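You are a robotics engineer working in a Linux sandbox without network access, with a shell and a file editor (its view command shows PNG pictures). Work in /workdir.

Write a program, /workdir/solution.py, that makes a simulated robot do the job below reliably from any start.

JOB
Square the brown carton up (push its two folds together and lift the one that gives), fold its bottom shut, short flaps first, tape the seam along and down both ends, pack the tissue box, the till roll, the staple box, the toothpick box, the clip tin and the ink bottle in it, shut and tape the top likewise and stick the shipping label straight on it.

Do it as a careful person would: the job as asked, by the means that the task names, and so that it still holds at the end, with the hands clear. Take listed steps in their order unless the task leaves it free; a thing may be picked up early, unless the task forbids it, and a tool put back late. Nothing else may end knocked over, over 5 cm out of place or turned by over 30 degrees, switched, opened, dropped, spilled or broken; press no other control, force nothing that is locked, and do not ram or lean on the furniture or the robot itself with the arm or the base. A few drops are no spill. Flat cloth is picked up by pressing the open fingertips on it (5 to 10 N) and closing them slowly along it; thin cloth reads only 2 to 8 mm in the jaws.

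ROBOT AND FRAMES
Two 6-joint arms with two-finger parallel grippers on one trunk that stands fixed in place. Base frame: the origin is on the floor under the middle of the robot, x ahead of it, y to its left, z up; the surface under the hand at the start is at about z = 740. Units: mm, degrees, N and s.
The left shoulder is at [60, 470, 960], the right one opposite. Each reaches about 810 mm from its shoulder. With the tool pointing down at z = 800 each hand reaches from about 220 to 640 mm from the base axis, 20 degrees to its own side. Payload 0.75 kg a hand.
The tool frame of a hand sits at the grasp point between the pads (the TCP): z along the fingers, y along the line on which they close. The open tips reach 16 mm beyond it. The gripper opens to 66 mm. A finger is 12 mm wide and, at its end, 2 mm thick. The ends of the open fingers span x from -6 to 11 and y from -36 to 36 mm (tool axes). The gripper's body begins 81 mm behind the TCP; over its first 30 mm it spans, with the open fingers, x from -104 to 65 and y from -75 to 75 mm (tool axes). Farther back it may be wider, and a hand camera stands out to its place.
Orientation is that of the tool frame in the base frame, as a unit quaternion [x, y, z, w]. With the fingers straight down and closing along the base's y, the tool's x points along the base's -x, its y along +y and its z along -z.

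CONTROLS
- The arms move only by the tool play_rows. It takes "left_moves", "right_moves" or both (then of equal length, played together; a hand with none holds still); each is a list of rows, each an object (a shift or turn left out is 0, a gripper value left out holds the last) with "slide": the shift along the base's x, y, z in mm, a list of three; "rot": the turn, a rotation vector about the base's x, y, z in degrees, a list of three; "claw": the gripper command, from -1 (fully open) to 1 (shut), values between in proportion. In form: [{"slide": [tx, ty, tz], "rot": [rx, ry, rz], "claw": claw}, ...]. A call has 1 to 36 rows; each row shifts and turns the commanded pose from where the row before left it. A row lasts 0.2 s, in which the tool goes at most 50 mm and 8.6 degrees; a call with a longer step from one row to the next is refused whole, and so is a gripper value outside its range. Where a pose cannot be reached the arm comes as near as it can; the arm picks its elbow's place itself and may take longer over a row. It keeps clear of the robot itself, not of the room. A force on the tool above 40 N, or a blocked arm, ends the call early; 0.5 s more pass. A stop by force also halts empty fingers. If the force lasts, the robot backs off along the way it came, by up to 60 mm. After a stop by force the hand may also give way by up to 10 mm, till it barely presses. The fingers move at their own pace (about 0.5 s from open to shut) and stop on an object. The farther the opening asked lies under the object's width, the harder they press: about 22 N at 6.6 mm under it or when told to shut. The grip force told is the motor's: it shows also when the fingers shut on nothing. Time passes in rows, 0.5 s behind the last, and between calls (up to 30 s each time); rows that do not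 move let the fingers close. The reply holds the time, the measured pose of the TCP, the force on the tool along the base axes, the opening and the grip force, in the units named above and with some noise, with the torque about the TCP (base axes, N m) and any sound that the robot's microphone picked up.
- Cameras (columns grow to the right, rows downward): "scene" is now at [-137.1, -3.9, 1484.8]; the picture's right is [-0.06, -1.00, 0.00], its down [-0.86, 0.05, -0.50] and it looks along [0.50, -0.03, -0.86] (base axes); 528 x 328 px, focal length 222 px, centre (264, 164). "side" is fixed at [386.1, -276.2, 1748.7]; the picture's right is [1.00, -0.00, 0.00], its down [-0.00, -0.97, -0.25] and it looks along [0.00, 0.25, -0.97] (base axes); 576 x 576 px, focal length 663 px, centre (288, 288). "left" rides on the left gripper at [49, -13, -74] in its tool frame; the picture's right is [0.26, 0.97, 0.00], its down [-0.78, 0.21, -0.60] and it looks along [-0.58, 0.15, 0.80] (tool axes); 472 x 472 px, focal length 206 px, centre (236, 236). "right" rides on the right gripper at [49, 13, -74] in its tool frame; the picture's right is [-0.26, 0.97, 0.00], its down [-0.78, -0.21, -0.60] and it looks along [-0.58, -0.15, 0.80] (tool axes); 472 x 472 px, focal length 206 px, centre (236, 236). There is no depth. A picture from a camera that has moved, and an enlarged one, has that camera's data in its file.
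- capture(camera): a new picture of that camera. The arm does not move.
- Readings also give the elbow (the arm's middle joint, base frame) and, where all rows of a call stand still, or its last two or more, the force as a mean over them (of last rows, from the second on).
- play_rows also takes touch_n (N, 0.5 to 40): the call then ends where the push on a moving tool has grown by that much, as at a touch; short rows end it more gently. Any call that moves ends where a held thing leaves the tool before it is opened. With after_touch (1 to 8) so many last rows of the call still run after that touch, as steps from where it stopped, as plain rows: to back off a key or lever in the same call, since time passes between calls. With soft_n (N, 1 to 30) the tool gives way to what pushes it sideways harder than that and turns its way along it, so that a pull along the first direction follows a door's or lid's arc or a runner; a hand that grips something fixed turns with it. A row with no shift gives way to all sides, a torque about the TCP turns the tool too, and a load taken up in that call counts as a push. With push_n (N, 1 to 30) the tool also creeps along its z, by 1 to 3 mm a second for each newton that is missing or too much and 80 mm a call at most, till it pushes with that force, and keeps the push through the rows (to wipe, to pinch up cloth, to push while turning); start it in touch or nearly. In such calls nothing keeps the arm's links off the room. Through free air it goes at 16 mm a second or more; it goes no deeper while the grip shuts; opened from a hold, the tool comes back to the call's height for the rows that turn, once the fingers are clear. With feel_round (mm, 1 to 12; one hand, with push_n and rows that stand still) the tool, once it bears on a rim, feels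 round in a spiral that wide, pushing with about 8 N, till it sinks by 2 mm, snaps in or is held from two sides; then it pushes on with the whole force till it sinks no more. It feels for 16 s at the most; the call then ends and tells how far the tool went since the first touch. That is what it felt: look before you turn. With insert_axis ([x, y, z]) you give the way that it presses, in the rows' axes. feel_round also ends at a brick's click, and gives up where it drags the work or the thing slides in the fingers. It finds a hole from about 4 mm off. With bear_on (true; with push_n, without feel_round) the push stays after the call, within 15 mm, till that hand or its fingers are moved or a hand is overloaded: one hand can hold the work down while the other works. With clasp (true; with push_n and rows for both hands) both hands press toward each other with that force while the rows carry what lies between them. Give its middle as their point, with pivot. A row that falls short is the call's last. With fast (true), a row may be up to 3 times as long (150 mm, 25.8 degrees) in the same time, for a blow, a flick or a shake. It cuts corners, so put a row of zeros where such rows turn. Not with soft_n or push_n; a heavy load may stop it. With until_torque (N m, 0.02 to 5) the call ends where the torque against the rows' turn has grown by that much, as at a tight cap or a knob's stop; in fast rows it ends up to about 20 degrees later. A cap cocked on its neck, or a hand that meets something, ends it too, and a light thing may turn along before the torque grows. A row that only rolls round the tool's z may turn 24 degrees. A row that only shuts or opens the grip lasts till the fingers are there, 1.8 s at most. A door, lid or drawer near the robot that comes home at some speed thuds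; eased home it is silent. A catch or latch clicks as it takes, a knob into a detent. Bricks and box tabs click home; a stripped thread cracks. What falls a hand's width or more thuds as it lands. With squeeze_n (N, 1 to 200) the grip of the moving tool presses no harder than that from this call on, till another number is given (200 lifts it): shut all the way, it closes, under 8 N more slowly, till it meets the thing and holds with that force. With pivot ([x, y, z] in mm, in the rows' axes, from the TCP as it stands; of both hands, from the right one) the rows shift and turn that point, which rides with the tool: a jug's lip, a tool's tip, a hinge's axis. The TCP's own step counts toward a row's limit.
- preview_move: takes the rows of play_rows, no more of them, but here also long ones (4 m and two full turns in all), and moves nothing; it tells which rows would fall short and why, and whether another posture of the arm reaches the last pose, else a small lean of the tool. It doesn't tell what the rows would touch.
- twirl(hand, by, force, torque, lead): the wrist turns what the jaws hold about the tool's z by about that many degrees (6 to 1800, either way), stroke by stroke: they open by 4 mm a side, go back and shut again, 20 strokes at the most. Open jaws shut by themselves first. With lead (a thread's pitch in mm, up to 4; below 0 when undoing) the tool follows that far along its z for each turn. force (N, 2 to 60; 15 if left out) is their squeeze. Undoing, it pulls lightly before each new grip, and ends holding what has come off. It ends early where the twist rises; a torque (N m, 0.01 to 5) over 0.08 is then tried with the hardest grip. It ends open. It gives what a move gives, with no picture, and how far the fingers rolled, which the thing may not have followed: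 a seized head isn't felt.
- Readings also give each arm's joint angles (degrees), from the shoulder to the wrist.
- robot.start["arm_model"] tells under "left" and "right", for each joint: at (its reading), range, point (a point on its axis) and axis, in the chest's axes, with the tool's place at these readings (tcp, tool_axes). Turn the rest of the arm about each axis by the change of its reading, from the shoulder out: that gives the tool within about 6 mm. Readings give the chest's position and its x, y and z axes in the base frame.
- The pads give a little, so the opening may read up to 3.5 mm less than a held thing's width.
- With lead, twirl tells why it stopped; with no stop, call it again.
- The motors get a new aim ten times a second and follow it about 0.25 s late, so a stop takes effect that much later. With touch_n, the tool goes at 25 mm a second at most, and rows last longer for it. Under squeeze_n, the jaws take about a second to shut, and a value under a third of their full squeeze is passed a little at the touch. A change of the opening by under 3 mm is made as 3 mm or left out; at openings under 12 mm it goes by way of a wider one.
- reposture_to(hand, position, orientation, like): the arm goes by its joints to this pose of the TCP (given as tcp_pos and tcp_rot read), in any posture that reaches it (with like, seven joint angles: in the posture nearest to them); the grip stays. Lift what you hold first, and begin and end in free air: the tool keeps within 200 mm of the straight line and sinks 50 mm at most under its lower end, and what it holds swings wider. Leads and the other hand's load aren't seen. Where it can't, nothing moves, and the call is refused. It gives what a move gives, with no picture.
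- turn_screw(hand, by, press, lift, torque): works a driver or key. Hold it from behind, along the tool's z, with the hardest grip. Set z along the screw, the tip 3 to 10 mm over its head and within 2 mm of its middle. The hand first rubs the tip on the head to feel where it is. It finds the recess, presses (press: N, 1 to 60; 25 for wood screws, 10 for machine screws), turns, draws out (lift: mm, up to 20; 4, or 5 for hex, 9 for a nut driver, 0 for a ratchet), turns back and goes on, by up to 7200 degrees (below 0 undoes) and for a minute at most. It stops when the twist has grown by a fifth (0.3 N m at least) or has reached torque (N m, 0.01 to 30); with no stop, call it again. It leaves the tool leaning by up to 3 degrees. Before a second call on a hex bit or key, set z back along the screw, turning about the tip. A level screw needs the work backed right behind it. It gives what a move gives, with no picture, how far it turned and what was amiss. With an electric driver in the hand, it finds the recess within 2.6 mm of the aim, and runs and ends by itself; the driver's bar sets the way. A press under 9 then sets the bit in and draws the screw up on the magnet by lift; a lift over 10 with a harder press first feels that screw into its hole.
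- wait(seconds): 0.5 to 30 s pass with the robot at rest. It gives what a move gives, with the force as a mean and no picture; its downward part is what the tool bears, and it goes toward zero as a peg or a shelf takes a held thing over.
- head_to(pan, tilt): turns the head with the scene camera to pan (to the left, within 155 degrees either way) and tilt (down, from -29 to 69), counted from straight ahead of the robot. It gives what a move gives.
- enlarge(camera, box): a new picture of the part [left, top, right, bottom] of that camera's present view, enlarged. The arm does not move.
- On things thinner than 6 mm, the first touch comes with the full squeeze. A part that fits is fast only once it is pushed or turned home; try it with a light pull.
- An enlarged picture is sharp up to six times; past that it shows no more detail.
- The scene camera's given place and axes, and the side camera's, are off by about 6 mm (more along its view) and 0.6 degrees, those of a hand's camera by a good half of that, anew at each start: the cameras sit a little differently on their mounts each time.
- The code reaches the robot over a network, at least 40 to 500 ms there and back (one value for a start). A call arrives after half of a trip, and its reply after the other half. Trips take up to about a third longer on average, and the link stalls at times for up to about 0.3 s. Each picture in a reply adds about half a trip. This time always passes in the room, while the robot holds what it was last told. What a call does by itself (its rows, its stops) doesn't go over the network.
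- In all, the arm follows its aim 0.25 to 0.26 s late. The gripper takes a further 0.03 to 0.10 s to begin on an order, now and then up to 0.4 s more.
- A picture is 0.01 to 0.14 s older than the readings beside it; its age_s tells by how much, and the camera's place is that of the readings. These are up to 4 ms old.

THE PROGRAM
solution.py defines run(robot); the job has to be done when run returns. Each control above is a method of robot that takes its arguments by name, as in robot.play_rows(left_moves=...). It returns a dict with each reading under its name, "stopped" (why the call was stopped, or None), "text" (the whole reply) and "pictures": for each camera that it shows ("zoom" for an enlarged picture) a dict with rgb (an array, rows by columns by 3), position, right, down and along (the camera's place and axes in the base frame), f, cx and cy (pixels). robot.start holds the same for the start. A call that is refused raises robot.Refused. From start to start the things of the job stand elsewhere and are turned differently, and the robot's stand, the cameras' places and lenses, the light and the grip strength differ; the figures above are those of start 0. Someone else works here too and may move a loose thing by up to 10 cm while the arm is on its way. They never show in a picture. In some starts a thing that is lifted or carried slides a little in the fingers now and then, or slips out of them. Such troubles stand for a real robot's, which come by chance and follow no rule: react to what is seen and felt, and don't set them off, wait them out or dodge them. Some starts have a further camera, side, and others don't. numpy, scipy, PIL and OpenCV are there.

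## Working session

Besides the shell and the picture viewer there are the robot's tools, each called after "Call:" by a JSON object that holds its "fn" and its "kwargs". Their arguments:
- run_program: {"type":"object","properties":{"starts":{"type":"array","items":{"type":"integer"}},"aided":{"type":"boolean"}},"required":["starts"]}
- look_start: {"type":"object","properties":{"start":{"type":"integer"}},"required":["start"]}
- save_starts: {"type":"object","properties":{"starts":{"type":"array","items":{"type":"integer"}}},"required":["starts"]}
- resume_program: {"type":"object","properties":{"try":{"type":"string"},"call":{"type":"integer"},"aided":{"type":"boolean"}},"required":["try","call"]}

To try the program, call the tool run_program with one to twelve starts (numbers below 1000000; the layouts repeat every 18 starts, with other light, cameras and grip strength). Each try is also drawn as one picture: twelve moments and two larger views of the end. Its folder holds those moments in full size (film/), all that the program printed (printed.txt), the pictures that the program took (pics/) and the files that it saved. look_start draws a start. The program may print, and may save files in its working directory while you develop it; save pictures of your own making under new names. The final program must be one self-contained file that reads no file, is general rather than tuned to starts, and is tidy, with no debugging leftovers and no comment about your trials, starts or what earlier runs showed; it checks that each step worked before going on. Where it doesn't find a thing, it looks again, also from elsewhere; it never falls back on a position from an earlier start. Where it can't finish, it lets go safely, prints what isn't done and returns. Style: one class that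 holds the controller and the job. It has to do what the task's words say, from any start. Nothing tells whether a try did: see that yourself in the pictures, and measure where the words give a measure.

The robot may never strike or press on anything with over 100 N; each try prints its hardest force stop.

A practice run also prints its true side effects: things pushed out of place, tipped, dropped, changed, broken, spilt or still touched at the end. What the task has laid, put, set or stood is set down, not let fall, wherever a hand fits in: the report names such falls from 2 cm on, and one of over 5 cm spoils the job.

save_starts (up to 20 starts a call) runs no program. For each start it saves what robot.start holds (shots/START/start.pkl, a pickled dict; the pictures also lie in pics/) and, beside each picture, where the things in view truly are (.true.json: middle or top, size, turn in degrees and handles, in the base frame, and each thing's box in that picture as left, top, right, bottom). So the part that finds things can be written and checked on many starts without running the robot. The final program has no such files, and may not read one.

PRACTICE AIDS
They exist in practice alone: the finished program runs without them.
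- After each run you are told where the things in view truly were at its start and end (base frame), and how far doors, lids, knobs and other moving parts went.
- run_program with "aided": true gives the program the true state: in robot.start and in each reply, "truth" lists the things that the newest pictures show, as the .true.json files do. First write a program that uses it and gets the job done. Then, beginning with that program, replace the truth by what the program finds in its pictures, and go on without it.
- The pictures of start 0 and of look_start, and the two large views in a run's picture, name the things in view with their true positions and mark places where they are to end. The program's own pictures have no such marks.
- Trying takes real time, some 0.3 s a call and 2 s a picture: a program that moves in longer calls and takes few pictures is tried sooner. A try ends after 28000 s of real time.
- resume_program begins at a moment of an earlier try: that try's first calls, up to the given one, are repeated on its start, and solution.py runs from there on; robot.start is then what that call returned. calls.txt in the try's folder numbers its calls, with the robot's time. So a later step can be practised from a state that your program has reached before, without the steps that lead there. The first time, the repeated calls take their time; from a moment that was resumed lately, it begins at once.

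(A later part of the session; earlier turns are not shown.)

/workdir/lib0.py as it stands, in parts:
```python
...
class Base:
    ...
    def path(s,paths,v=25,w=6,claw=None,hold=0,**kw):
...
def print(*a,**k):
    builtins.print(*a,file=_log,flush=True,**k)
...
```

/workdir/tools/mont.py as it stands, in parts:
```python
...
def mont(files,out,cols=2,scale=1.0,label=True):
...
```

View /workdir/out/tops.png

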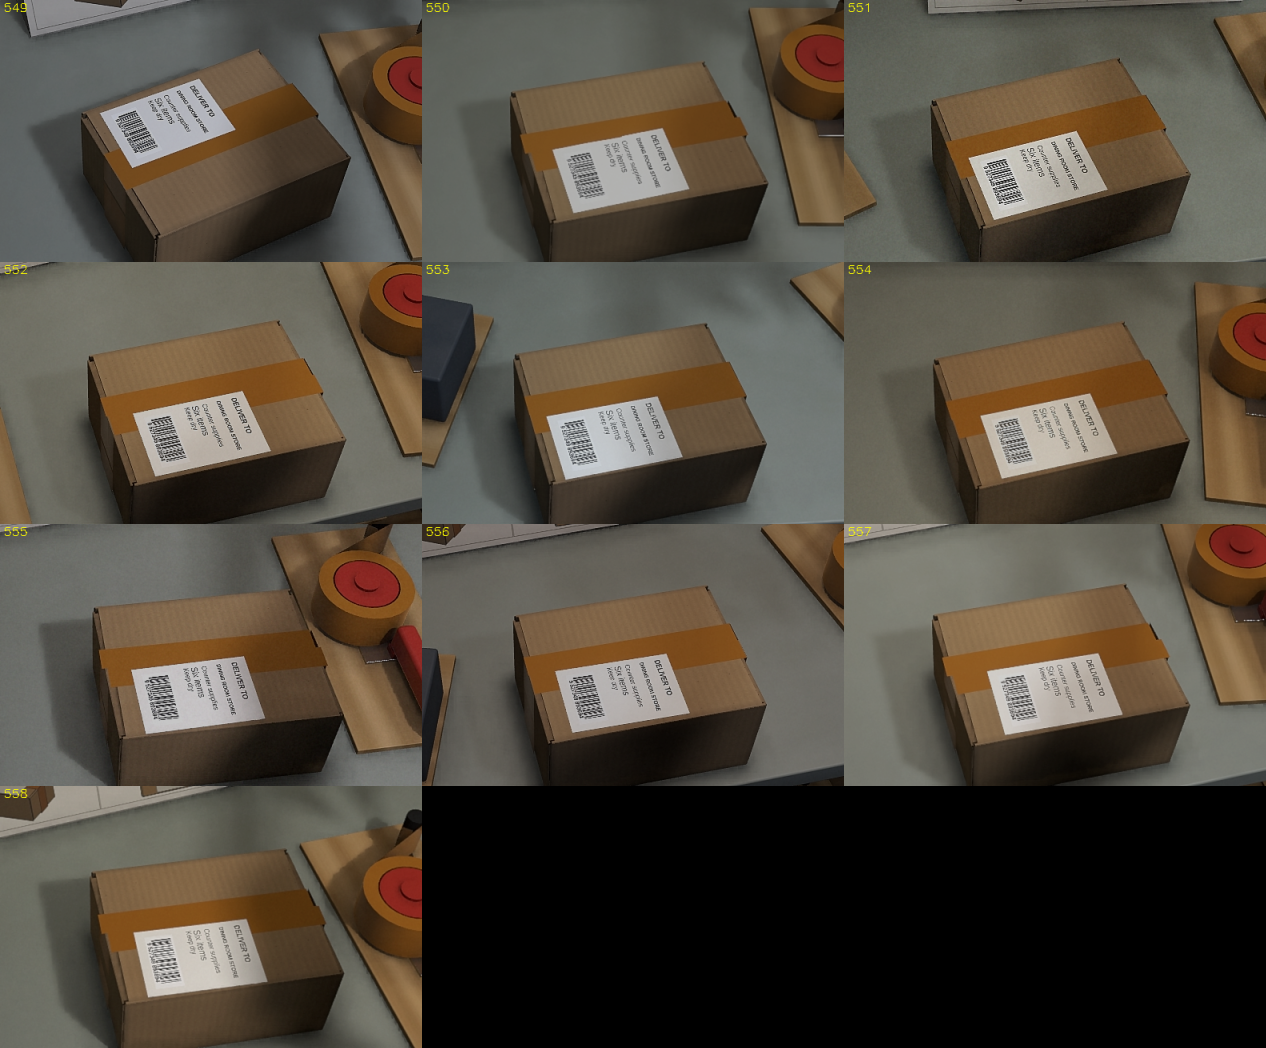

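View /workdir/out/ends.png

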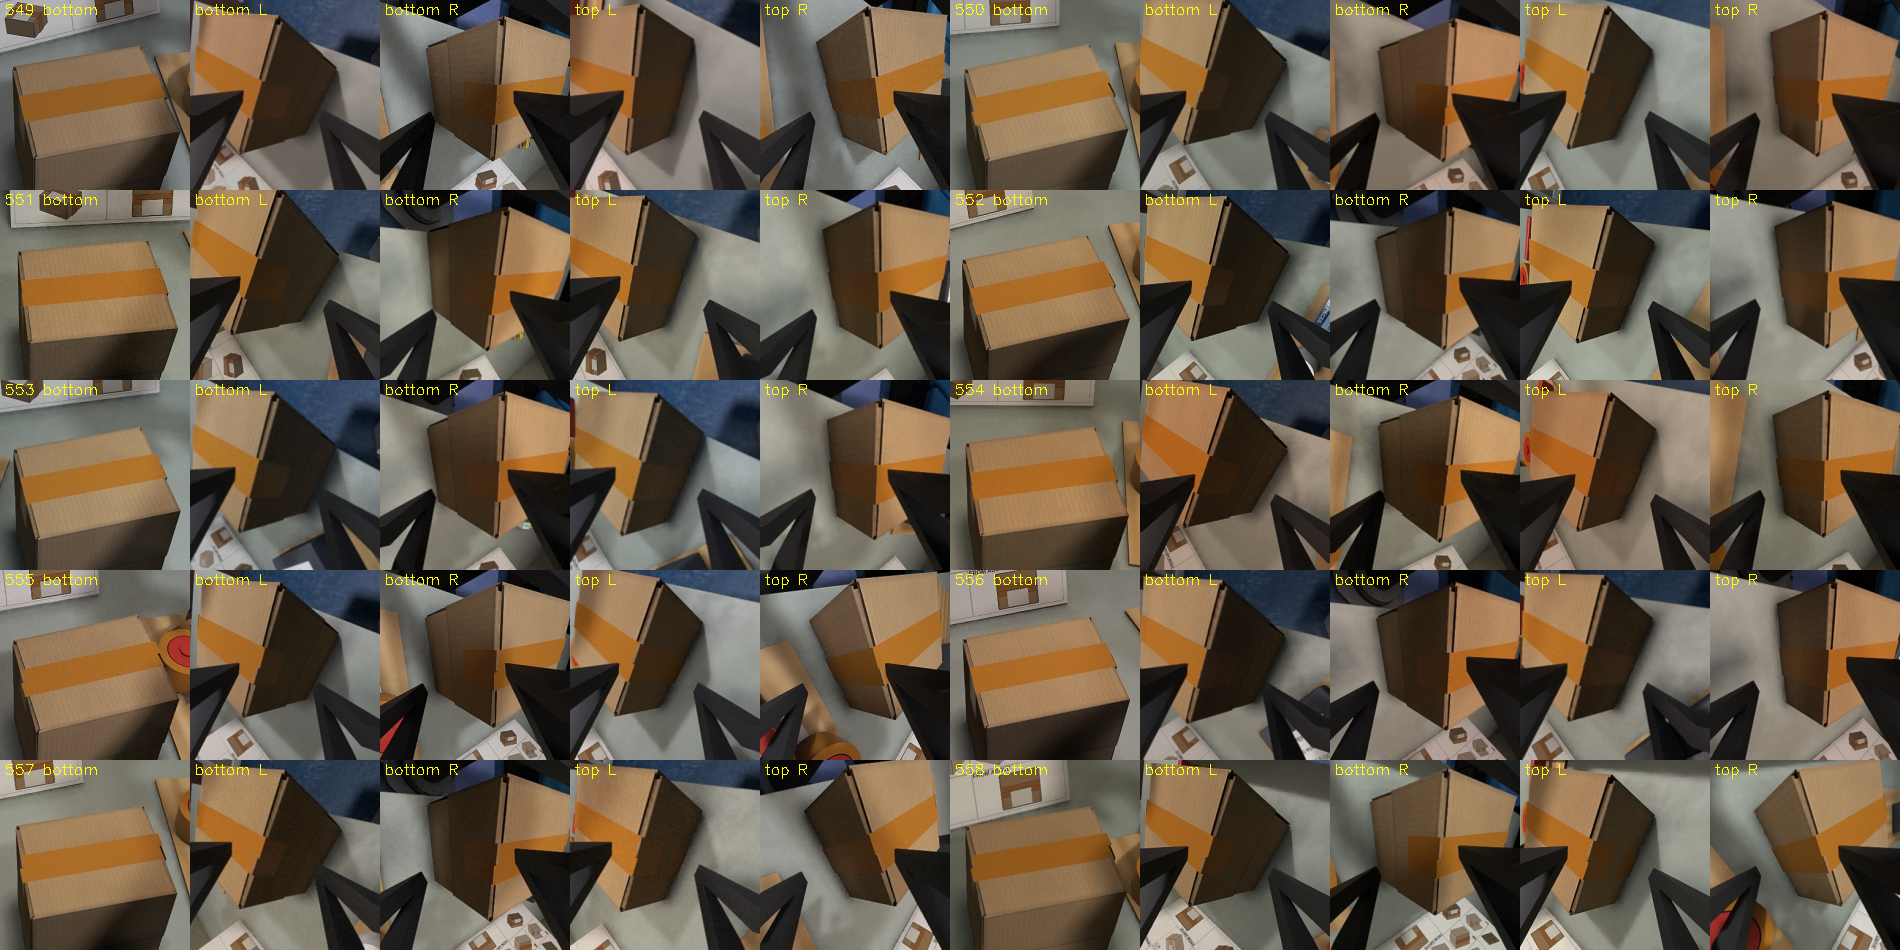

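```bash
cd /workdir && head -5 runs/163_start550/calls.txt; echo ...; sed -n 430,450p runs/163_start550/calls.txt | cut -c1-220; echo; cat runs/163_start550/printed.txt | head; echo; for d in runs/162_* runs/163_*; do echo $d $(grep -ciE 'slip|left the|leaves|thud|stopped' $d/calls.txt); done; ls runs/163_start550/film; grep -n "def " solution.py | sed -n 1,200p | awk '{printf "%s %s; ", $1, $3}' | cut -c1-5000
```

```text
1 3.4 s play_rows
2 5.2 s head_to
3 5.7 s capture
4 6.4 s enlarge
5 13.9 s play_rows
...
430 881.3 s play_rows
431 881.8 s enlarge
432 882.9 s enlarge
433 883.7 s enlarge
434 884.6 s enlarge
435 885.6 s enlarge
436 886.6 s enlarge
437 896.1 s play_rows
438 898.0 s play_rows
439 899.4 s play_rows
440 899.9 s capture
441 901.8 s play_rows
442 903.2 s play_rows
443 904.9 s play_rows
444 908.8 s play_rows
445 910.9 s play_rows
446 916.6 s play_rows
447 918.5 s play_rows
448 919.6 s play_rows
449 922.9 s play_rows
450 924.1 s play_rows

The carton is packed, taped and labelled.

runs/162_start540 0
runs/162_start541 0
runs/162_start542 0
runs/162_start543 0
runs/162_start544 0
runs/162_start545 0
runs/162_start546 0
runs/162_start547 0
runs/162_start548 0
runs/163_start549 0
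runs/163_start550 0
runs/163_start551 0
runs/163_start552 0
runs/163_start553 0
runs/163_start554 0
runs/163_start555 0
runs/163_start556 0
runs/163_start557 0
runs/163_start558 0
00_0s.png
01_48s.png
02_108s.png
03_180s.png
04_281s.png
05_431s.png
06_609s.png
07_791s.png
08_983s.png
09_1212s.png
10_1500s.png
11_1806s.png
23:def ; 31:def ; 35:def ; 39:def ; 43:def ; 47:def ; 51:def ; 55:def period=360.0):; 59:def ; 64:def ; 68:def ; 73:def ; 78:def ; 83:def y):; 90:def tilt,; 95:def R,; 100:def by):; 104:def by):; 120:def ; 124:def ; 128:def q,; 139:def p,; 159:def ; 164:def q):; 172:def q,; 183:def ; 188:def opening):; 201:def q,; 226:def ; 240:def y,; 246:def ; 250:def x,; 256:def k,; 260:def ; 264:def ; 268:def k,; 274:def k,; 280:def y,; 284:def y,; 300:def ; 304:def ; 311:def x,; 316:def x,; 322:def x,; 327:def tilt):; 332:def x,; 362:def R):; 368:def R,; 380:def b):; 386:def p,; 401:def corner,; 411:def blocks):; 419:def b):; 425:def low,; 429:def y,; 433:def y,; 438:def ; 442:def ; 446:def p,; 455:def x,; 459:def R,; 469:def ; 478:def ; 483:def ; 487:def origin,; 502:def step):; 514:def marks,; 527:def gains=1):; 533:def by):; 537:def points):; 542:def pixels):; 546:def pixels,; 550:def pixels):; 556:def reach,; 562:def points,; 569:def ; 574:def solids,; 600:def colour,; 605: share(hue,; 613:def at,; 626:def shape,; 651:def tint,; 659:def at,; 671:def place):; 673: outline(view,; 695: misses(x):; 706:def patterns):; 715:def ; 728:def y):; 742: __init__(self,; 762: call(self,; 768: forward(self,; 771: inverse(self,; 774: joints(self,; 781: pose(self,; 784: tip(self,; 788: opening(self,; 791: unload(self,; 795: resync(self,; 802: row_to(self,; 813: take_stop(self,; 826: play(self,; 842: trace(self,; 858: follow(self,; 861: move(self,; 865: shift(self,; 868: stay(self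,; 871: ease(self,; 876: grip(self,; 881: pinch_flap(self,; 886: release_flap(self,; 892: settle(self,; 905: creep(self,; 912: touch_down(self,; 926: swing_to(self,; 938: balls(self,; 942: room(self,; 956: rate(self,; 978: choose(self,; 984: route(self,; 986: lifted(q):; 1010: go(self,; 1022: park(self,; 1029: mounted(self,; 1036: see(self,; 1040: zoom(self,; 1049: eye_pose(self,; 1054: glance(self,; 1059: spot_carton(self):; 1071: calibrate(self):; 1101: adjust(self,; 1110: misses(x):; 1131: views(self,; 1145: locate(self,; 1152: seek(self,; 1157: search(self,; 1176: plausible(self,; 1182: floor(self,; 1188: on_floor(self,; 1191: lying_gun(self,; 1198: find_label(self):; 1205: find_gun(self):; 1209: find_good(self,; 1218: note_good(self,; 1221: look_closer(self,; 1231: find_board(self,; 1237: fit_box(self,; 1244: find_box(self,; 1259: find_flat(self,; 1264: make_sure(self,; 1272: survey(self):; 1287: others(self,; 1290: floor_room(self,; 1295: fold_room(self,; 1300: lying_place(self,; 1305: cost(place):; 1327: sliding(self,; 1337: slide_flat(self,; 1359: squeeze(self,; 1367: span(self):; 1370: prise_open(self,; 1404: overbend(self):; 1418: stand_up(self,; 1447: work_place(self,; 1456: place_flat(self):; 1464: stand_at(self,; 1472: square_up(self):; 1486: on_top(self,; 1490: behind_flap(self,; 1494: expect(self,; 1499: bend(self,; 1521: splay(self,; 1528: crease(self):; 1535: drag(self,; 1547: bring(self,; 1558: fold_short_flaps(self):; 1586: fold_near_flap(self):; 1605: astride(self,; 1609: press_flaps(self,; 1614: fold_far_flap(self):; 1616: behind(fold):; 1635: press_shut(self):; 1644: let_go(self):; 1655: shut(self):; 1681: taping(self,; 1687: hold_flap(self):; 1716: leave_seam(self,; 1721: raising(self,; 1727: carry_gun(self,; 1732: holding(self,; 1736: pinch(self):;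 1741: find_grasp(self):; 1745: gun(x):; 1758: hang_gun(self,; 1773: take_gun(self,; 1798: put_gun_back(self):; 1809: reaching(self,; 1815: pass_gun(self,; 1818: roll(self,; 1836: lay_tape(self,; 
```

View /workdir/runs/163_start550/film.png

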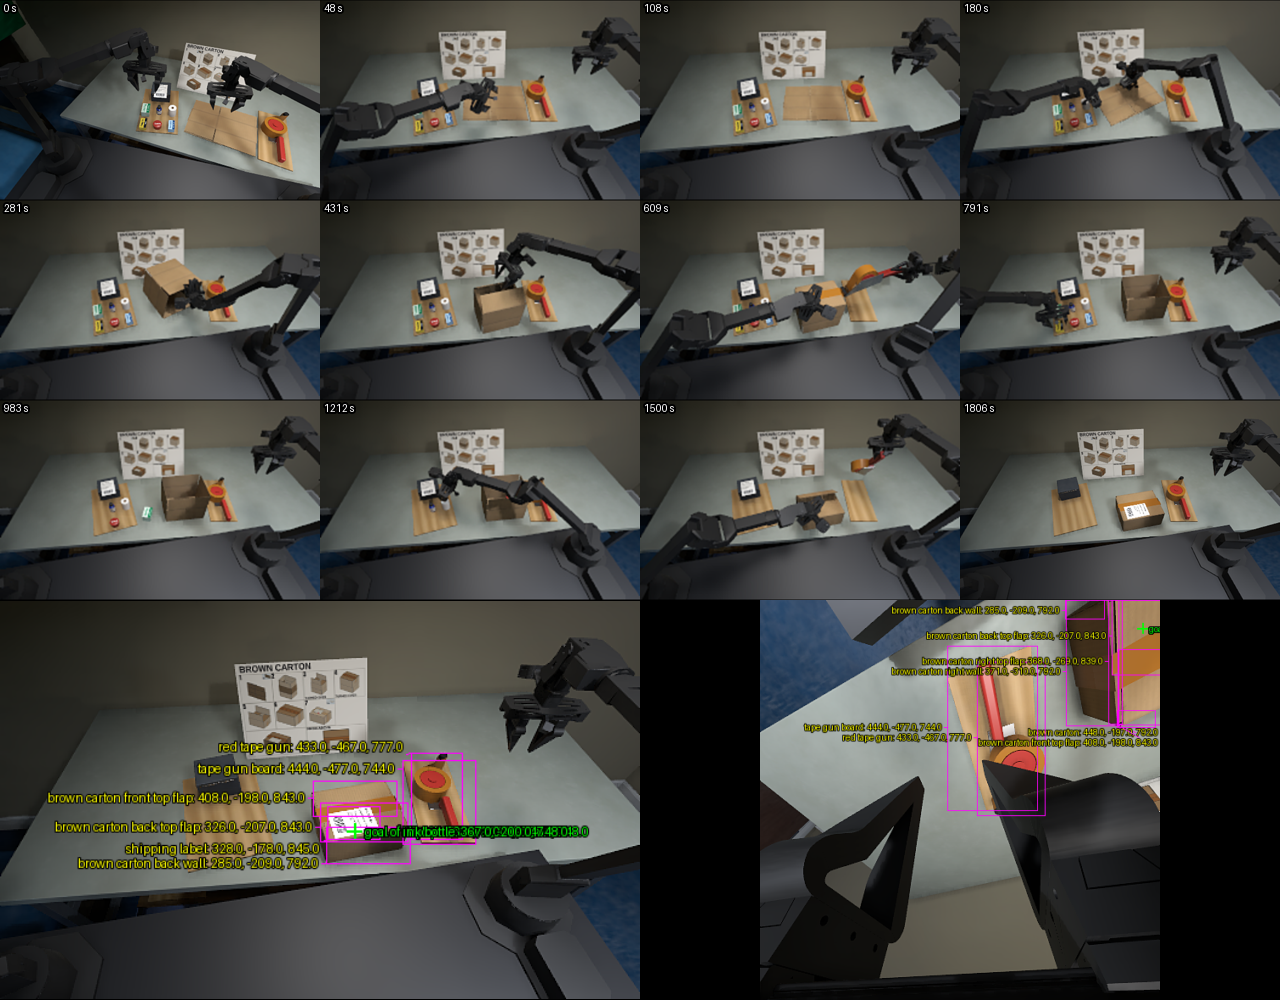

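```bash
cd /workdir && sed -n 1960,2160p solution.py
```

```text
        if is_round(self.forms[name]):
            return [(0, place + (0, 0, spin, 0)) for spin in range(0, 360, 20)]
        spins = [0] if slew and name == "ink bottle" else (0, 180)
        return [(abs(off) * 2, place + (0, 0, spin + off, 0)) for spin in spins for off in {-slew, 0, slew}]

    def plan_carry(self, h, name, ends, tilts, rise):
        """The places at which a hand takes and leaves one of the goods, and its tilt; the ends are (cost, place)."""
        shape, good, ways = self.things.pop(name), self.forms[name], []
        grasps = self.grasps(name, self.goods[name], slew=0.7 * (66 - good.width) * (len(tilts) > 1))
        where = dict(want=14, least=3, touching=("table", "goods board"))
        for tilt in tilts:
            takes = [(cost, [take, moved(take, 85 * Z)], place)
                     for cost, place in grasps for take in [taking(good, *place, tilt)]]
            a, start = self.rate(h, takes, opening=min(66, good.width + 26), **where)
            headlong = 40 * (good.tumble[1] > 0 and not rights(good, tilt))
            puts = [(cost + headlong * cos(place[2] - heading(put[0] - shoulder(h))), [moved(put, rise), put], place)
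                    for cost, place in ends if a < np.inf for put in [putting(good, *place, tilt)]]
            b, end = self.rate(h, puts, opening=good.width + 9, **where)
            ways.append((a + b + abs(tilt) / 5 - 200 * rights(good, tilt), start, end, tilt))
        self.things[name] = shape
        cost, *way = min(ways, key=first)
        if cost == np.inf:
            raise NoWay(f"the {h} hand finds no way to carry the {name}")
        return way

    def take(self, h, name, place, tilt):
        """Lifts one of the goods; tells the pose in which it was gripped."""
        good = self.forms[name]
        take, jaws = taking(good, *place, tilt), min(66, good.width + 26)
        self.go(h, moved(take, 60 * Z), jaws)
        self.move(h, *moved(take, (good.depth + 25) * Z), step=15)
        self.doubt[name] += 1
        place = place + self.look_closer(h, name, self.goods[name])
        self.doubt[name] += 1
        take = taking(good, *place, tilt)
        self.move(h, *moved(take, (good.depth + 9) * Z), step=15)
        self.settle(h)
        free = not self.move(h, *take, step=9) and norm(self.pose(h)[0] - take[0]) < 8
        if free:
            self.settle(h, within=2.5, tries=1)
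        if not free or abs(self.grip(h, 0, 10) + 1 - good.width) > 5:
            self.grip(h, jaws)
            self.shift(h, 60 * Z, step=15)
            raise Moved(f"the fingers miss the {name}")
        del self.things[name]
        self.held[h] = carried(good_balls(good, *place), -take[0] @ take[1], take[1].T)
        self.move(h, *moved(take, 85 * Z), step=15)
        return take

    def put(self, h, name, pose, rise):
        self.move(h, *moved(pose, 22 * Z), step=15)
        self.settle(h)
        self.move(h, *pose, step=6)
        self.unload(h)
        width = self.forms[name].width
        arrived = self.opening(h) > width - 8
        self.grip(h, width + 9)
        self.shift(h, rise, step=15)
        if not arrived:
            raise Moved(f"the {name} has slipped out of the hand")
        self.doubt[name] = 0

    def carry(self, h, name, ends, tilts=(-48, -36, -25, -12, 0, 15, 30, 40, 48), rise=70 * Z):
        """Takes one of the goods to the best of some places."""
        start, end, tilt = self.plan_carry(h, name, ends, tilts, rise)
        put, take = putting(self.forms[name], *end, tilt), self.take(h, name, start, tilt)
        try:
            self.go(h, moved(put, rise))
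        except Trouble:
            self.go(h, moved(take, 85 * Z))
            self.put(h, name, take, 70 * Z)
            self.note_good(name, start)
            raise
        self.settle(h, within=3)
        self.put(h, name, put, rise)
        if rights(self.forms[name], tilt):
            self.forms[name] = GOODS[name]
        self.note_good(name, end)

    def pass_on(self, h, name):
        """Sets one of the goods down beside the carton, as the right hand can take it."""
        good, spots = GOODS[name], []
        for along, across in product(range(-170, -261, -15), range(-150, 61, 30)):
            x, y, _ = self.on_top(along, across)
            if x > self.edge + 60 and self.floor_room([(0, 0)], (x, y, 0), name) > good.size[0] / 2 + 15:
                for yaw in range(0, 360, 20):
                    qs = [self.inverse("right", *taking(good, x, y, yaw, TABLE + up, STOWING_TILT)) for up in (0, 85)]
                    if min(map(slack, qs)) > 4:
                        room = self.room("right", qs, 66, ("table", name)).min()
                        spots.append((max(0, 25 - room) ** 2 / 5 + max(0, 20 - slack(qs[0])), vec(x, y, yaw, TABLE)))
        if is_round(good):
            spots = {tuple(spot[:2]): (cost, spot) for cost, spot in sorted(spots, key=first, reverse=True)}.values()
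        spins = range(0, 360, 20 if is_round(good) else 180)
        self.carry(h, name, [(cost, spot + (0, 0, spin, 0)) for cost, spot in spots if cost < 80 for spin in spins])

    def set_aside(self, name, wanted, gap):
        """The left hand takes one of the goods away from another, to the free part of the table."""
        spots = [(x, y) for x, y in product(self.edge + np.arange(110, 330, 30), range(330, 481, 30))
                 if self.floor_room([(0, 0)], (x, y, 0), name) > 55 and self.between(wanted, (x, y)) > gap + 50]
        self.carry("left", name, [(-min(260, self.between(wanted, spot)) / 5, vec(*spot, yaw, TABLE))
                                  for spot in spots for yaw in (-30, 0, 30, 150, 180, 210)])

    def between(self, name, place):
        return norm(self.goods[name][:2] - place[:2])

    def draw_near(self, name):
        """Presses the left fingertips on a far box and draws it toward the arm."""
        (x, y, yaw, foot), (a, b, c), ways = self.goods[name], self.forms[name].size, []
        out = vec(x, y, 0) - shoulder("left")
        C, rim = Rz(heading(out)), border(a / 2, b / 2)
        for aside, tilt in product(range(-45, 46, 15), (36, 44, 52)) if norm(out[:2]) > 590 and c <= b else ():
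            spot, by = vec(x, y, foot + c) + C[:, 0] * (b / 2 - 14), -50 * C @ Rz(aside)[:, 0]
            if min(self.floor_room(rim, (x, y, yaw) + by * k, name, "goods board") for k in (0.5, 1, 1.3)) > 2:
                poses = [tip_at(spot + d, C @ leaning(X, tilt, Y), HEEL) for d in (45 * Z, 0, by, by + 45 * Z)]
                uneven = np.std([self.floor(*(x, y) + by[:2] + Rz(yaw)[:2, :2] @ p) for p in rim])
                ways.append((tilt / 5 + abs(aside) / 10 + 3 * uneven, poses, poses))
        poses = self.choose("left", f"draw the {name}", ways, least=3, opening=6,
                            touching=(name, "goods board", "table"))
        self.go("left", poses[0], 6)
        self.settle("left")
        off = self.look_closer("left", name, self.goods[name])[[0, 1, 3]]
        self.move("left", *moved(poses[1], off), step=8)
        self.push["left"] = -6 * Z - 2 * C[:, 0]
        self.stay("left")
        self.move("left", *moved(poses[2], off), step=6, hold=1)
        self.ease()
        self.move("left", *poses[3])

    def berth(self, name):
        (along, across, yaw), on = GOODS[name].berth, GOODS[name].on
        foot = TABLE + 2 * BOARD + (self.forms[on].size[2] if on else 0)
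        return vec(*self.on_top(along, across)[:2], heading(self.box.R[:, 0]) + yaw, foot)

    def stow(self, name):
        if self.forms[name].tumble[1]:
            raise NoWay(f"the {name} has fallen over")
        self.carry("right", name, [(0, self.berth(name))], [STOWING_TILT], Z * (TABLE + 205 - self.berth(name)[3]))
        self.packed.append(name)
        del self.things[name]

    def pack_next(self):
        """Stows the next of the goods, or else does what brings that nearer."""
        name, *later = (name for name in GOODS if name not in self.packed)
        around = sorted((self.between(name, self.goods[other]), other) for other in later)
        steps = [(self.stow, name), (self.pass_on, "left", name), (self.pass_on, "right", name), (self.draw_near, name)]
        for step, *args in steps + [(self.set_aside, other, name, gap) for gap, other in around if gap < 210]:
            with suppress(NoWay):
                return step(*args)
        raise Trouble(f"no hand reaches the {name}")

    def in_carton(self, name):
        """Whether the right hand sees the colour of one of the goods in the open carton."""
        view = self.glance("right", self.on_top(0, 0, 250), self.box.middle)
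        self.park("right")
        places = spots(view, likeness(view, *good_colours(GOODS[name])), TABLE + 40)
        return any((np.abs((p - self.box.middle) @ self.box.R) < (LONG, SHORT, FLAP)).all() for p in places)

    def account_for(self, name):
        """Finds one of the goods that is still to be packed; it may be upset, or have slipped into the carton."""
        with suppress(Trouble):
            return self.find_good(name)
        if self.doubt[name] and self.in_carton(name):
            return self.packed.append(name)
        self.doubt[name] = 2
        self.find_good(name)

    def pack(self):
        for _ in range(30):
            self.park(*HANDS)
            self.find_box()
            for name in GOODS.keys() - self.packed:
                self.account_for(name)
            if len(self.packed) == len(GOODS):
                return
            self.bring(PACKING_PLACE)
            with suppress(Moved):
                self.pack_next()
        raise Trouble("the goods do not stay in the fingers")

    # ---- the label ----

    def laying(self, skew, flip, spin, along, across):
        """The left hand's poses for laying the label on a long flap, and the label's place and axes there."""
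        p, R = self.on_top(along, across), self.box.R @ Rz(spin)
        return [tip_at(p + R @ (0, *at), R @ Rx(-20) @ axes(Rz(skew) @ Y, flip * Z)) for at in LAYING], p, R

    def plan_label(self):
        """The left hand's poses for peeling the label, and the way to lay it."""
        start, ways = vec(*self.label[:2], FEED) + Rz(self.label[2]) @ (0, PINCH - 57, 0), []
        for skew, flip in product(range(-70, 71, 5), (1, -1)):
            peels, lays = [], []
            for dip in (15, 20, 25):
                pose = tip_at(start, leaning(Rz(self.label[2] + skew) @ Y, 90 - dip, flip * Z))
                poses = [backed(pose, 35), pose] + [moved(pose, Rz(self.label[2]) @ by) for by in PEELING]
                peels.append((abs(dip - 15), poses, poses))
            for spin, along, across in product((-90, 90), (0, -12, -24, -36), (-40, 40)):
                way = (skew, flip, spin, along, across)
                poses = self.laying(*way)[0]
                lays.append((across / 20 - along / 6, poses + [backed(poses[-1], 45)], way))
            a, peel = self.rate("left", peels, want=14, least=2, opening=26, touching=("label",))
            b, way = self.rate("left", lays, want=14, least=2, opening=12, touching=("carton",))
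```

```bash
cd /workdir && awk '$4=="capture"||$4=="enlarge"{n++; if($2>740 && $2<1330) printf "%d:c%s@%s%s ", n,$1,$2,substr($4,1,1)}' runs/163_start550/calls.txt; echo; ls runs/163_start550/pics/*.png | sed -n 120,235p | xargs -n1 basename | tr '\n' ' '; cat tools/mont.py; sed -n 1125,1236p solution.py
```

```text
124:c366@747.7e 125:c375@769.1e 126:c377@774.3e 127:c378@775.4e 128:c379@776.3e 129:c380@777.0e 130:c381@778.0e 131:c382@779.0e 132:c383@779.9e 133:c386@789.6c 134:c404@822.7e 135:c405@823.8e 136:c406@824.7e 137:c407@825.6e 138:c408@826.5e 139:c409@827.5e 140:c410@828.4e 141:c414@841.5c 142:c431@881.8e 143:c432@882.9e 144:c433@883.7e 145:c434@884.6e 146:c435@885.6e 147:c436@886.6e 148:c440@899.9c 149:c457@939.0e 150:c458@940.1e 151:c459@940.9e 152:c460@941.8e 153:c461@942.7e 154:c464@953.1c 155:c479@983.1e 156:c480@984.0e 157:c481@984.8e 158:c482@985.6e 159:c483@986.5e 160:c484@987.5e 161:c488@998.8c 162:c500@1026.5e 163:c501@1027.4e 164:c502@1028.2e 165:c503@1029.0e 166:c506@1039.9c 167:c509@1048.1e 168:c510@1049.1e 169:c511@1049.8e 170:c512@1050.6e 171:c513@1051.4e 172:c516@1060.6c 173:c534@1093.4e 174:c535@1094.4e 175:c536@1095.2e 176:c537@1096.0e 177:c541@1107.7c 178:c556@1139.0e 179:c557@1140.0e 180:c558@1140.8e 181:c563@1153.7c 182:c572@1170.3e 183:c573@1171.3e 184:c574@1172.1e 185:c578@1184.4c 186:c587@1201.1e 187:c588@1202.0e 188:c589@1202.8e 189:c592@1213.4c 190:c612@1251.5e 191:c613@1252.4e 192:c616@1261.6c 193:c630@1291.8e 194:c631@1292.8e 195:c635@1303.6c 
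380_zoom.png 387_zoom.png 389_zoom.png 390_zoom.png 392_left.png 395_right.png 403_zoom.png 411_zoom.png 414_zoom.png 424_zoom.png 426_zoom.png 427_zoom.png 428_zoom.png 429_zoom.png 430_zoom.png 431_zoom.png 432_zoom.png 435_left.png 454_zoom.png 455_zoom.png 456_zoom.png 457_zoom.png 458_zoom.png 459_zoom.png 460_zoom.png 465_right.png 482_zoom.png 484_zoom.png 485_zoom.png 486_zoom.png 487_zoom.png 488_zoom.png 492_right.png 510_zoom.png 511_zoom.png 512_zoom.png 513_zoom.png 514_zoom.png 517_left.png 533_zoom.png 534_zoom.png 535_zoom.png 536_zoom.png 537_zoom.png 538_zoom.png 542_right.png 554_zoom.png 555_zoom.png 556_zoom.png 557_zoom.png 561_right.png 564_zoom.png 565_zoom.png 566_zoom.png 567_zoom.png 568_zoom.png 571_left.png 590_zoom.png 591_zoom.png 592_zoom.png 593_zoom.png 597_right.png 612_zoom.png 613_zoom.png 614_zoom.png 620_right.png 629_zoom.png 630_zoom.png 631_zoom.png 635_right.png 644_zoom.png 645_zoom.png 646_zoom.png 650_right.png 670_zoom.png 671_zoom.png 674_left.png 689_zoom.png 690_zoom.png 694_right.png 713_zoom.png 717_zoom.png 726_zoom.png 730_zoom.png 736_zoom.png 744_zoom.png 748_zoom.png 751_zoom.png 753_zoom.png 762_zoom.png 764_zoom.png 766_zoom.png 774_zoom.png 777_zoom.png 783_zoom.png 785_zoom.png 787_zoom.png 789_zoom.png 791_zoom.png 793_zoom.png 794_zoom.png 797_zoom.png 800_zoom.png 805_zoom.png 807_zoom.png 809_zoom.png 811_zoom.png 813_zoom.png 815_zoom.png 817_zoom.png 819_zoom.png 821_zoom.png 823_zoom.png 825_zoom.png 827_zoom.png 829_zoom.png import sys,cv2,numpy as np
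def mont(files,out,cols=2,scale=1.0,label=True):
    ims=[]
    for f in files:
        im=cv2.imread(f) if isinstance(f,str) else f
        im=cv2.resize(im,None,fx=scale,fy=scale,interpolation=cv2.INTER_CUBIC if scale>1 else cv2.INTER_AREA)
        if label and isinstance(f,str): cv2.putText(im,f.split('/')[-1][:-4],(4,14),0,0.45,(0,255,255),1)
        ims.append(im)
    H=max(i.shape[0] for i in ims);W=max(i.shape[1] for i in ims)
    ims=[cv2.copyMakeBorder(i,0,H-i.shape[0],0,W-i.shape[1],0) for i in ims]
    while len(ims)%cols: ims.append(ims[0]*0)
    cv2.imwrite(out,np.vstack([np.hstack(ims[i:i+cols]) for i in range(0,len(ims),cols)]))
if __name__=='__main__':
    mont(sys.argv[3:],'out/m.png',int(sys.argv[1]),float(sys.argv[2]))
        self.box = lying(*self.flat)
        for h in HANDS:
            aim = self.aim[h]
            self.resync(h)
            self.aim[h] = aim

    def views(self, near, reach):
        """Views in which to look for a thing: where it should be, all over the table, and from the idle hands."""
        yield self.zoom(near, reach)
        for y in sorted((200, -150, -500), key=lambda y: abs(y - near[1])):
            yield self.zoom(vec(470, y, TABLE + 50), 280)
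        looks = [(h, vec(400, -260 * side(h), 1130), vec(470, -200 * side(h), TABLE)) for h in HANDS]
        looks += [(h, near + Rz(bearing) @ (130, 0, 230), near) for bearing in (60, -60, 120, -120) for h in HANDS]
        for h, eye, target in looks:
            if np.abs(self.posture[h] - PARK).max() < 1:
                with suppress(NoWay):
                    view = self.glance(h, eye, target)
                    self.park(h)
                    yield view

    def locate(self, name, view, shape, guesses, spread, tint=None):
        """The best fit of a thing's shape from some guesses. The other things and the arms may hide it."""
        solids = solids_of(b for other, bs in self.things.items() if other not in ("table", "sheet", name) for b in bs)
        balls = np.vstack([arm_balls(h, self.joints(h), self.foot[h], hand_balls(h, self.opening(h))) for h in HANDS])
        fits = (fit(view, shape, guess, spread, tint, (solids, balls)) for guess in guesses)
        return max(fits, key=first, default=(0.0, None, 0.0))

    def seek(self, name, near, *looks):
        """The place of a thing; where that is not near its known one, a second look is aimed at it."""
        place = self.search(name, near, *looks)
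        return place if norm(place[:2] - near[:2]) < 50 else self.search(name, place, *looks)

    def search(self, name, near, shapes, resting, colours):
        """The place of a thing that rests on the table, and the number of its shape.

        Its shapes, the likeliest first, are its solids, the marks at which it shows its colour, and the yaws to try."""
        for view in self.views(vec(*near[:2], MAT + 30), 170):
            tint, fits = likeness(view, *colours), []
            for k, (solids, marks, yaws) in enumerate(shapes):
                level = resting(*near[:3])[0][2] + marks[0][2]
                for spot in [p for p in spots(view, tint, level) if self.edge - 20 < p[0] < 790][:20]:
                    guesses = [(*(spot - Rz(yaw) @ mark)[:2], yaw) for mark, yaw in product(marks, yaws)]
                    quality, place, _ = self.locate(name, view, lambda x: posed(solids, *resting(*x)), guesses,
                                                    (8, 8, 12 if len(yaws) > 1 else 0.01), tint)
                    enough = ENOUGH.get(name, 0.38 if k else 0.33)
                    if quality > enough and self.plausible(name, view, corners(posed(solids, *resting(*place)))):
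                        fits.append((quality - 0.04 * (k > 0) - norm(place[:2] - near[:2]) / 3000, vec(*place, k)))
            if fits:
                return max(fits, key=first)[1]
        raise Trouble(f"the {name} is not to be seen")

    def plausible(self, name, view, points):
        """Whether a thing with these corners is well within a view, on the table and not inside another."""
        middle, blocks = points.mean(0), [b for other, bs in self.things.items() if other != name for b in bs]
        return (shown(view, project(view, points)).mean() > 0.9 and middle[0] > self.edge - 5
                and gaps(np.array([(*middle, 5)]), blocks)[0] > 0)

    def floor(self, x, y):
        """The height of the table, or of a board on it, at a place or at many."""
        boards = [b for name, bs in self.things.items() if name.endswith("board") for b in bs]
        off = gaps(np.column_stack(np.broadcast_arrays(x, y, MAT - 4, 0)), boards) > 0 if boards else np.zeros_like(x)
        return np.where(off, TABLE, MAT).reshape(np.shape(x))

    def on_floor(self, x, y, yaw):
        return vec(x, y, self.floor(x, y)), Rz(yaw)

    def lying_gun(self, x, y, yaw):
        """The pose in which the gun comes to rest at a place; over a board's edge it tilts."""
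        sole = GUN_SOLE @ Rz(yaw).T + (x, y, 0)
        heights = (self.floor(*sole.T[:2]) - sole[:, 2] - SLOPES @ GUN_SOLE[:, :2].T).max(1)
        k = np.argmin(heights + SLOPES @ GUN_MIDDLE[:2])
        return vec(x, y, heights[k]), Rz(yaw) @ axes(vec(*-SLOPES[k], 1), Y)

    def find_label(self):
        self.label = self.seek("label", self.label, [([LABEL, FEEDER], [(0, 0, 0)], ALL_ROUND)],
                               lambda x, y, yaw: (vec(x, y, FEED), Rz(yaw)), ["white"])[:3]
        x, y, _ = self.label + Rz(self.label[2]) @ (0, 27, 0)
        self.things["label"] = [standing(x, y, self.label[2], (120, 116, FEED - MAT), MAT),
                                standing(*self.label, (76, 114, 1), FEED)]

    def find_gun(self):
        self.gun = self.seek("tape gun", self.gun, [(GUN, [REEL + 24 * Z], ALL_ROUND)], self.lying_gun, ["red"])[:3]
        self.things["tape gun"] = gun_blocks(*self.lying_gun(*self.gun))

    def find_good(self, name):
        """Finds one of the goods; after a slip or two misses, also how it lies."""
        good = GOODS[name]
        forms = [good] + tumbled(good) if self.doubt[name] > 1 else [self.forms[name]]
        shapes = [good_shape(form) for form in forms]
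        x, y, yaw, k = self.seek(name, self.goods[name], shapes, self.on_floor, good_colours(good))
        self.forms[name] = forms[int(k)]
        self.note_good(name, vec(x, y, yaw, self.floor(x, y)))

    def note_good(self, name, place):
        self.goods[name], self.things[name] = place, good_blocks(self.forms[name], *place)

    def look_closer(self, h, name, place):
        """How far one of the goods is off a place, as the hand over it sees it."""
        view, good = self.see(h), self.forms[name]
        guesses = [place + (0, 0, 0, up) for up in (-5, 0, 5)]
        quality, x, _ = self.locate(name, view, lambda x: at_place(good_solids(good), *x), guesses,
                                    (5, 5, 0.01 if is_round(good) else 4, 3), likeness(view, *good_colours(good)))
        if quality < 0.27 or norm(x - place) > 18:
            raise Moved(f"the {name} has been moved")
        return x - place

    def find_board(self, name, near, size):
        view, board = self.zoom(vec(*near[:2], MAT), 220), slab(0, 0, *size, 0, MAT - TABLE)
        _, place, _ = self.locate(name, view, lambda x: at_place([board], *x, TABLE), [near], (14, 14, 6),
                                  likeness(view, "card", "grey"))
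        self.things[name] = [standing(*place, (*size, MAT - TABLE))]
```

```bash
cd /workdir && P=runs/163_start550/pics; python3 tools/mont.py 4 0.8 $P/454_zoom.png $P/482_zoom.png $P/492_right.png $P/510_zoom.png $P/533_zoom.png $P/554_zoom.png $P/564_zoom.png $P/590_zoom.png $P/612_zoom.png $P/629_zoom.png $P/644_zoom.png $P/670_zoom.png $P/689_zoom.png $P/713_zoom.png $P/717_zoom.png $P/726_zoom.png; grep -n -A9 '^GOODS' solution.py
```

```text
291:GOODS = {"staple box": Good("yellow", (64, 38, 26), 38, 14, (-51, -28, 223)),
292-         "toothpick box": Good("blue", (60, 34, 30), 34, 15, (-51, -28, 223), "staple box"),
293-         "tissue box": Good("green", (70, 46, 40), 46, 16, (54, 28, 47)),
294-         "clip tin": Good("red", (48, 48, 28), 48, 15, (54, 28, 47), "tissue box"),
295-         "till roll": Good("white", (45, 45, 57), 45, 16, (-61, 39, 133)),
296-         "ink bottle": Good("ink", (32, 32, 63), 18, 11, (5, -49, 257))}
297-STOWING_TILT = 28
298-
299-
300-def is_round(good):
```

View /workdir/out/m.png

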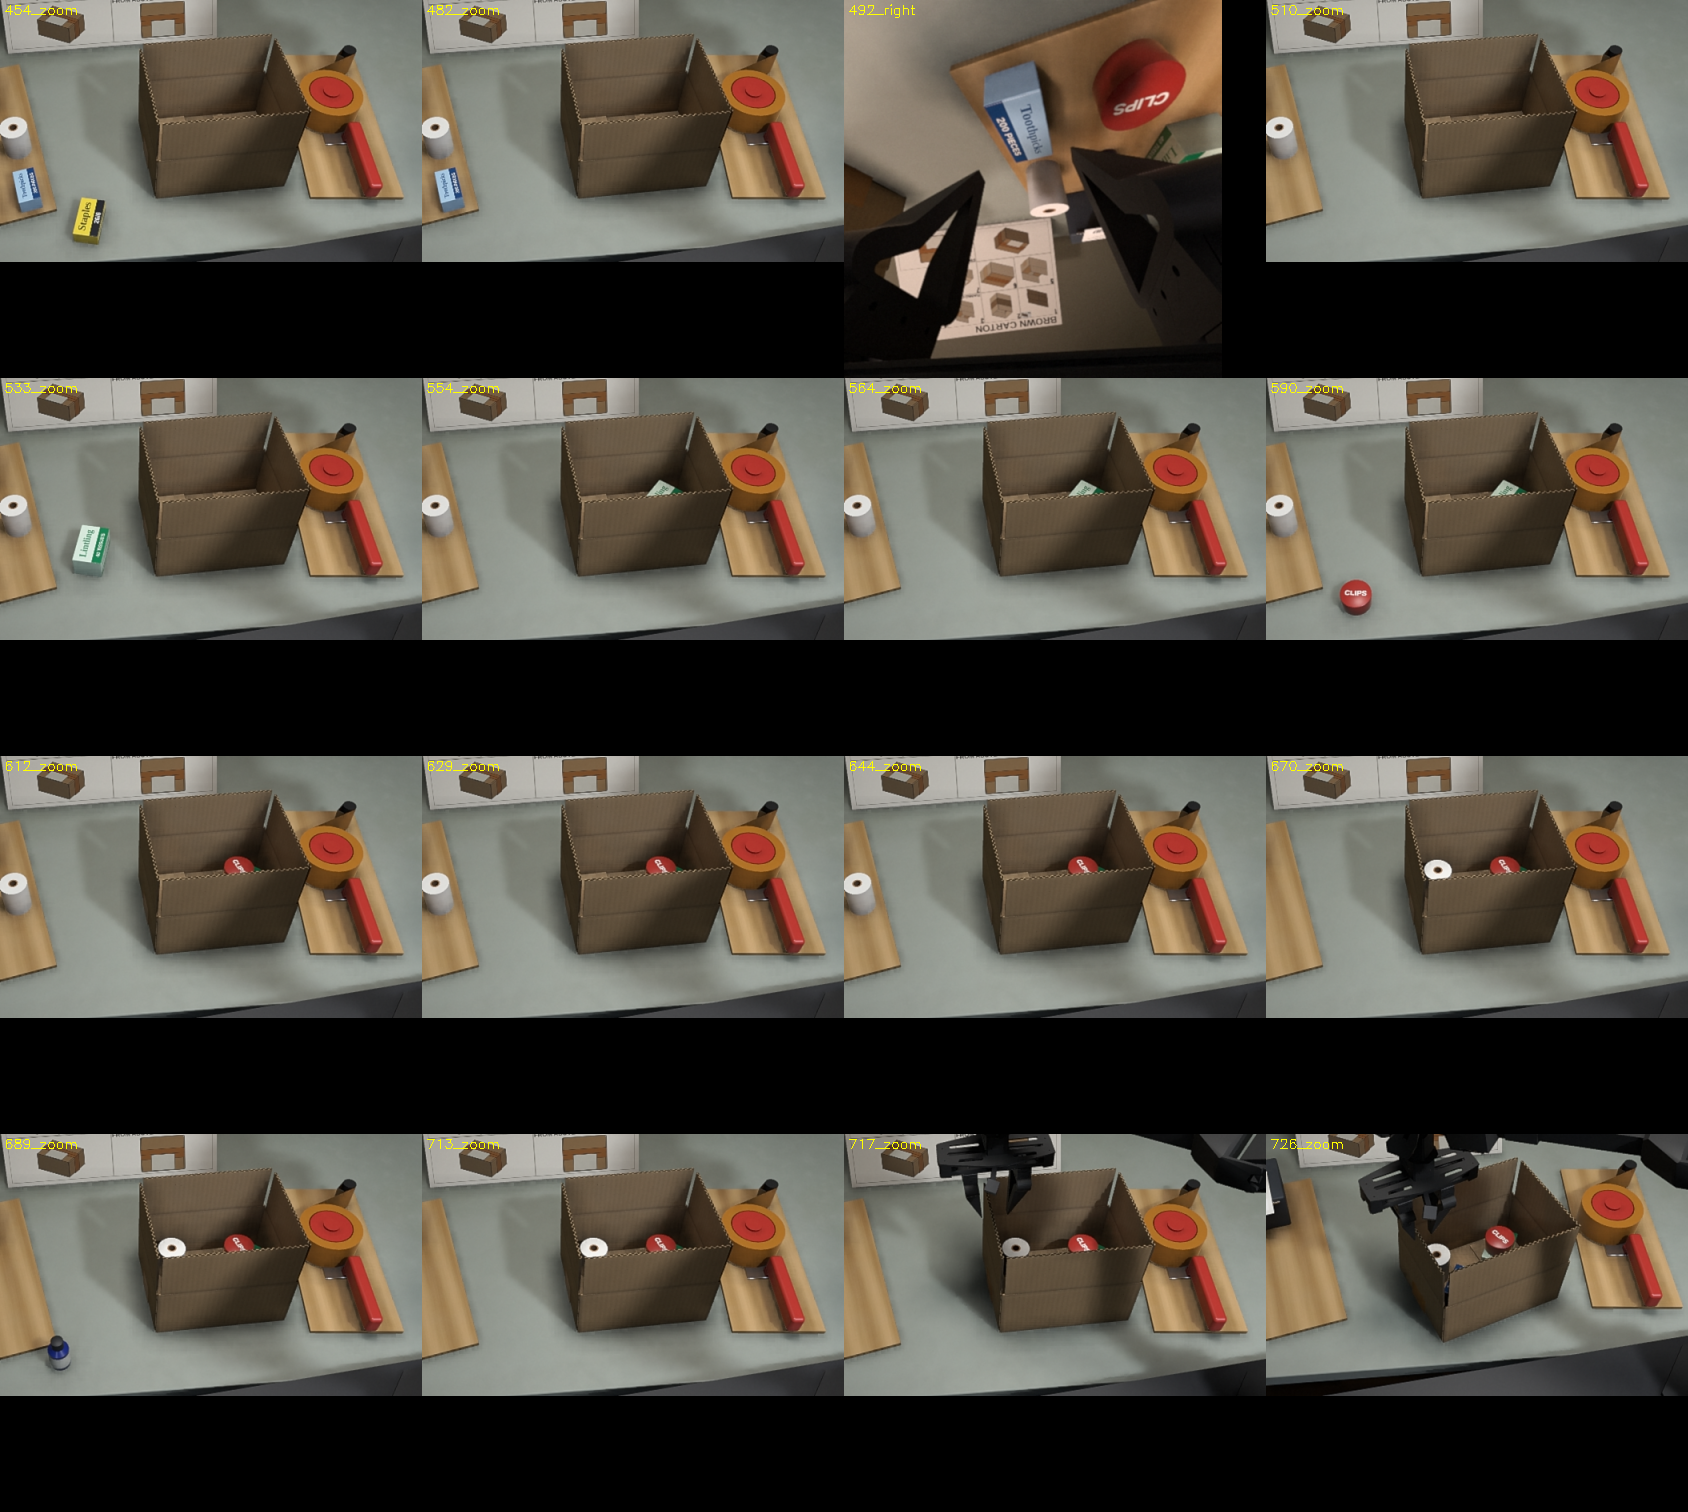

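```bash
cd /workdir && python3 - <<'E'
import cv2,numpy as np,sys,glob,os,re
sys.path.insert(0,'tools'); from mont import mont
P='runs/163_start550/pics/'
ims=[]
for n in ('726','730','736','744','748','751'):
    im=cv2.imread(P+n+'_zoom.png')[70:260,130:400]
    im=(255*(im/255.)**.6).astype(np.uint8)
    cv2.putText(im,n,(4,14),0,.5,(0,255,255),1); ims.append(im)
mont(ims,'out/m.png',3,2)
for d in sorted(glob.glob('runs/163_*')):
    F=sorted(glob.glob(d+'/pics/*.png'),key=lambda f:int(os.path.basename(f).split('_')[0]))
    K=''.join(os.path.basename(f)[:-4].split('_')[1][0] for f in F)
    N=[int(os.path.basename(f).split('_')[0]) for f in F]
    at=[m.start() for m in re.finditer('zlr',K)]
    print(d[-3:],' '.join(f'{K[i]}{N[i]}+{N[i+1]-N[i]}' for i in range(at[0]+3,at[-1]) if K[i] in 'lr'))
E
sed -n 808,842p solution.py
```

```text
549 l408+17 r438+17 l464+17 r491+19 l519+19 r546+19 l571+21 r599+17 l622+15 r643+16 l663+14 r682+17 l822+3 r825+4 l903+3 r906+6
550 l435+19 r465+17 r492+18 l517+16 r542+12 r561+3 l571+19 r597+15 r620+9 r635+9 r650+20 l674+15 r694+19
551 l413+14 l439+2 l450+14 l474+15 l499+15 r524+18 l550+19 r578+15 l601+17 r626+18 l650+15 r672+17 l694+21 r721+17 l742+14 r761+17
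552 l425+14 r450+18 r477+15 l499+20 r527+18 r552+17 r576+20 l601+22 r628+16
553 l427+16 l456+6 l474+7 l490+17 l516+23 r549+18 l575+21 r606+19 l633+6 l646+10 l663+20 l691+7 l706+19 r734+18 l758+21 r786+15 l807+21 r834+17 l855+21 r881+18
554 l438+16 r465+19 r493+20 l520+19 r547+16 l569+16 r593+15 l613+17 r636+20 l660+18 r684+19
555 l408+17 r435+19 l462+16 r487+19 l513+20 r542+17 l565+18 r590+13 l609+16 r631+21 l656+16 r677+10 r692+16
556 l423+17 r450+16 l475+14 r499+18 l526+17 r552+17 l576+19 r602+17 l624+15 r645+17 l667+13 r685+16
557 l450+16 r477+17 r504+21 l532+16 r557+15 r580+16 r602+17 l623+17 r645+20
558 r421+20 l450+17 r477+18 l503+16 r528+16 r551+18 l574+17 r597+21 l622+17 r644+16
        slide, rot = p - self.aim[h][0], turn_of(R @ self.aim[h][1].T)
        k = min(1.0, 49.5 / max(norm(slide), 1e-9), 8.5 / max(norm(rot), 1e-9))
        self.aim[h] = (self.aim[h][0] + k * slide, turn(k * rot) @ self.aim[h][1])
        return {"slide": (k * slide).tolist(), "rot": (k * rot).tolist()}

    def take_stop(self, moving, why):
        """A stop sets both arms' commands to where they stand; a hand that held still takes up its push again."""
        pushes = {h: push for h, push in self.push.items() if h not in moving and push.any()}
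        for h in HANDS:
            self.resync(h)
        if pushes:
            self.push.update(pushes)
            self.stay(*pushes)
        for h in moving:
            if len(self.held[h]) and "left the tool" in why:
                self.unload(h)
                raise Moved(f"a thing has slipped out of the {h} hand")

    def play(self, postures, jaws=None, hold=0, **options):
        """Runs through lists of postures, one a row; tells why it was stopped, if it was."""
        count = len(next(iter(postures.values())))
        postures = {h: list(qs) + [qs[-1]] * hold for h, qs in postures.items()}
        for start in range(0, count + hold, 36):
            rows = {h: [self.row_to(h, q) for q in qs[start:start + 36]] for h, qs in postures.items()}
            for h, opening in (jaws or {}).items():
                rows[h][0]["claw"] = 1 - 2 * min(opening, 66) / 66
            reply = self.call("play_rows", **{h + "_moves": r for h, r in rows.items()}, **options)
            if reply["stopped"]:
                self.take_stop(postures, reply["stopped"])
                return reply["stopped"]
        for h in postures:
            self.goal[h] = self.forward(h, self.posture[h])
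        return None

    def trace(self, paths, step=25.0, swing=6.0):
```

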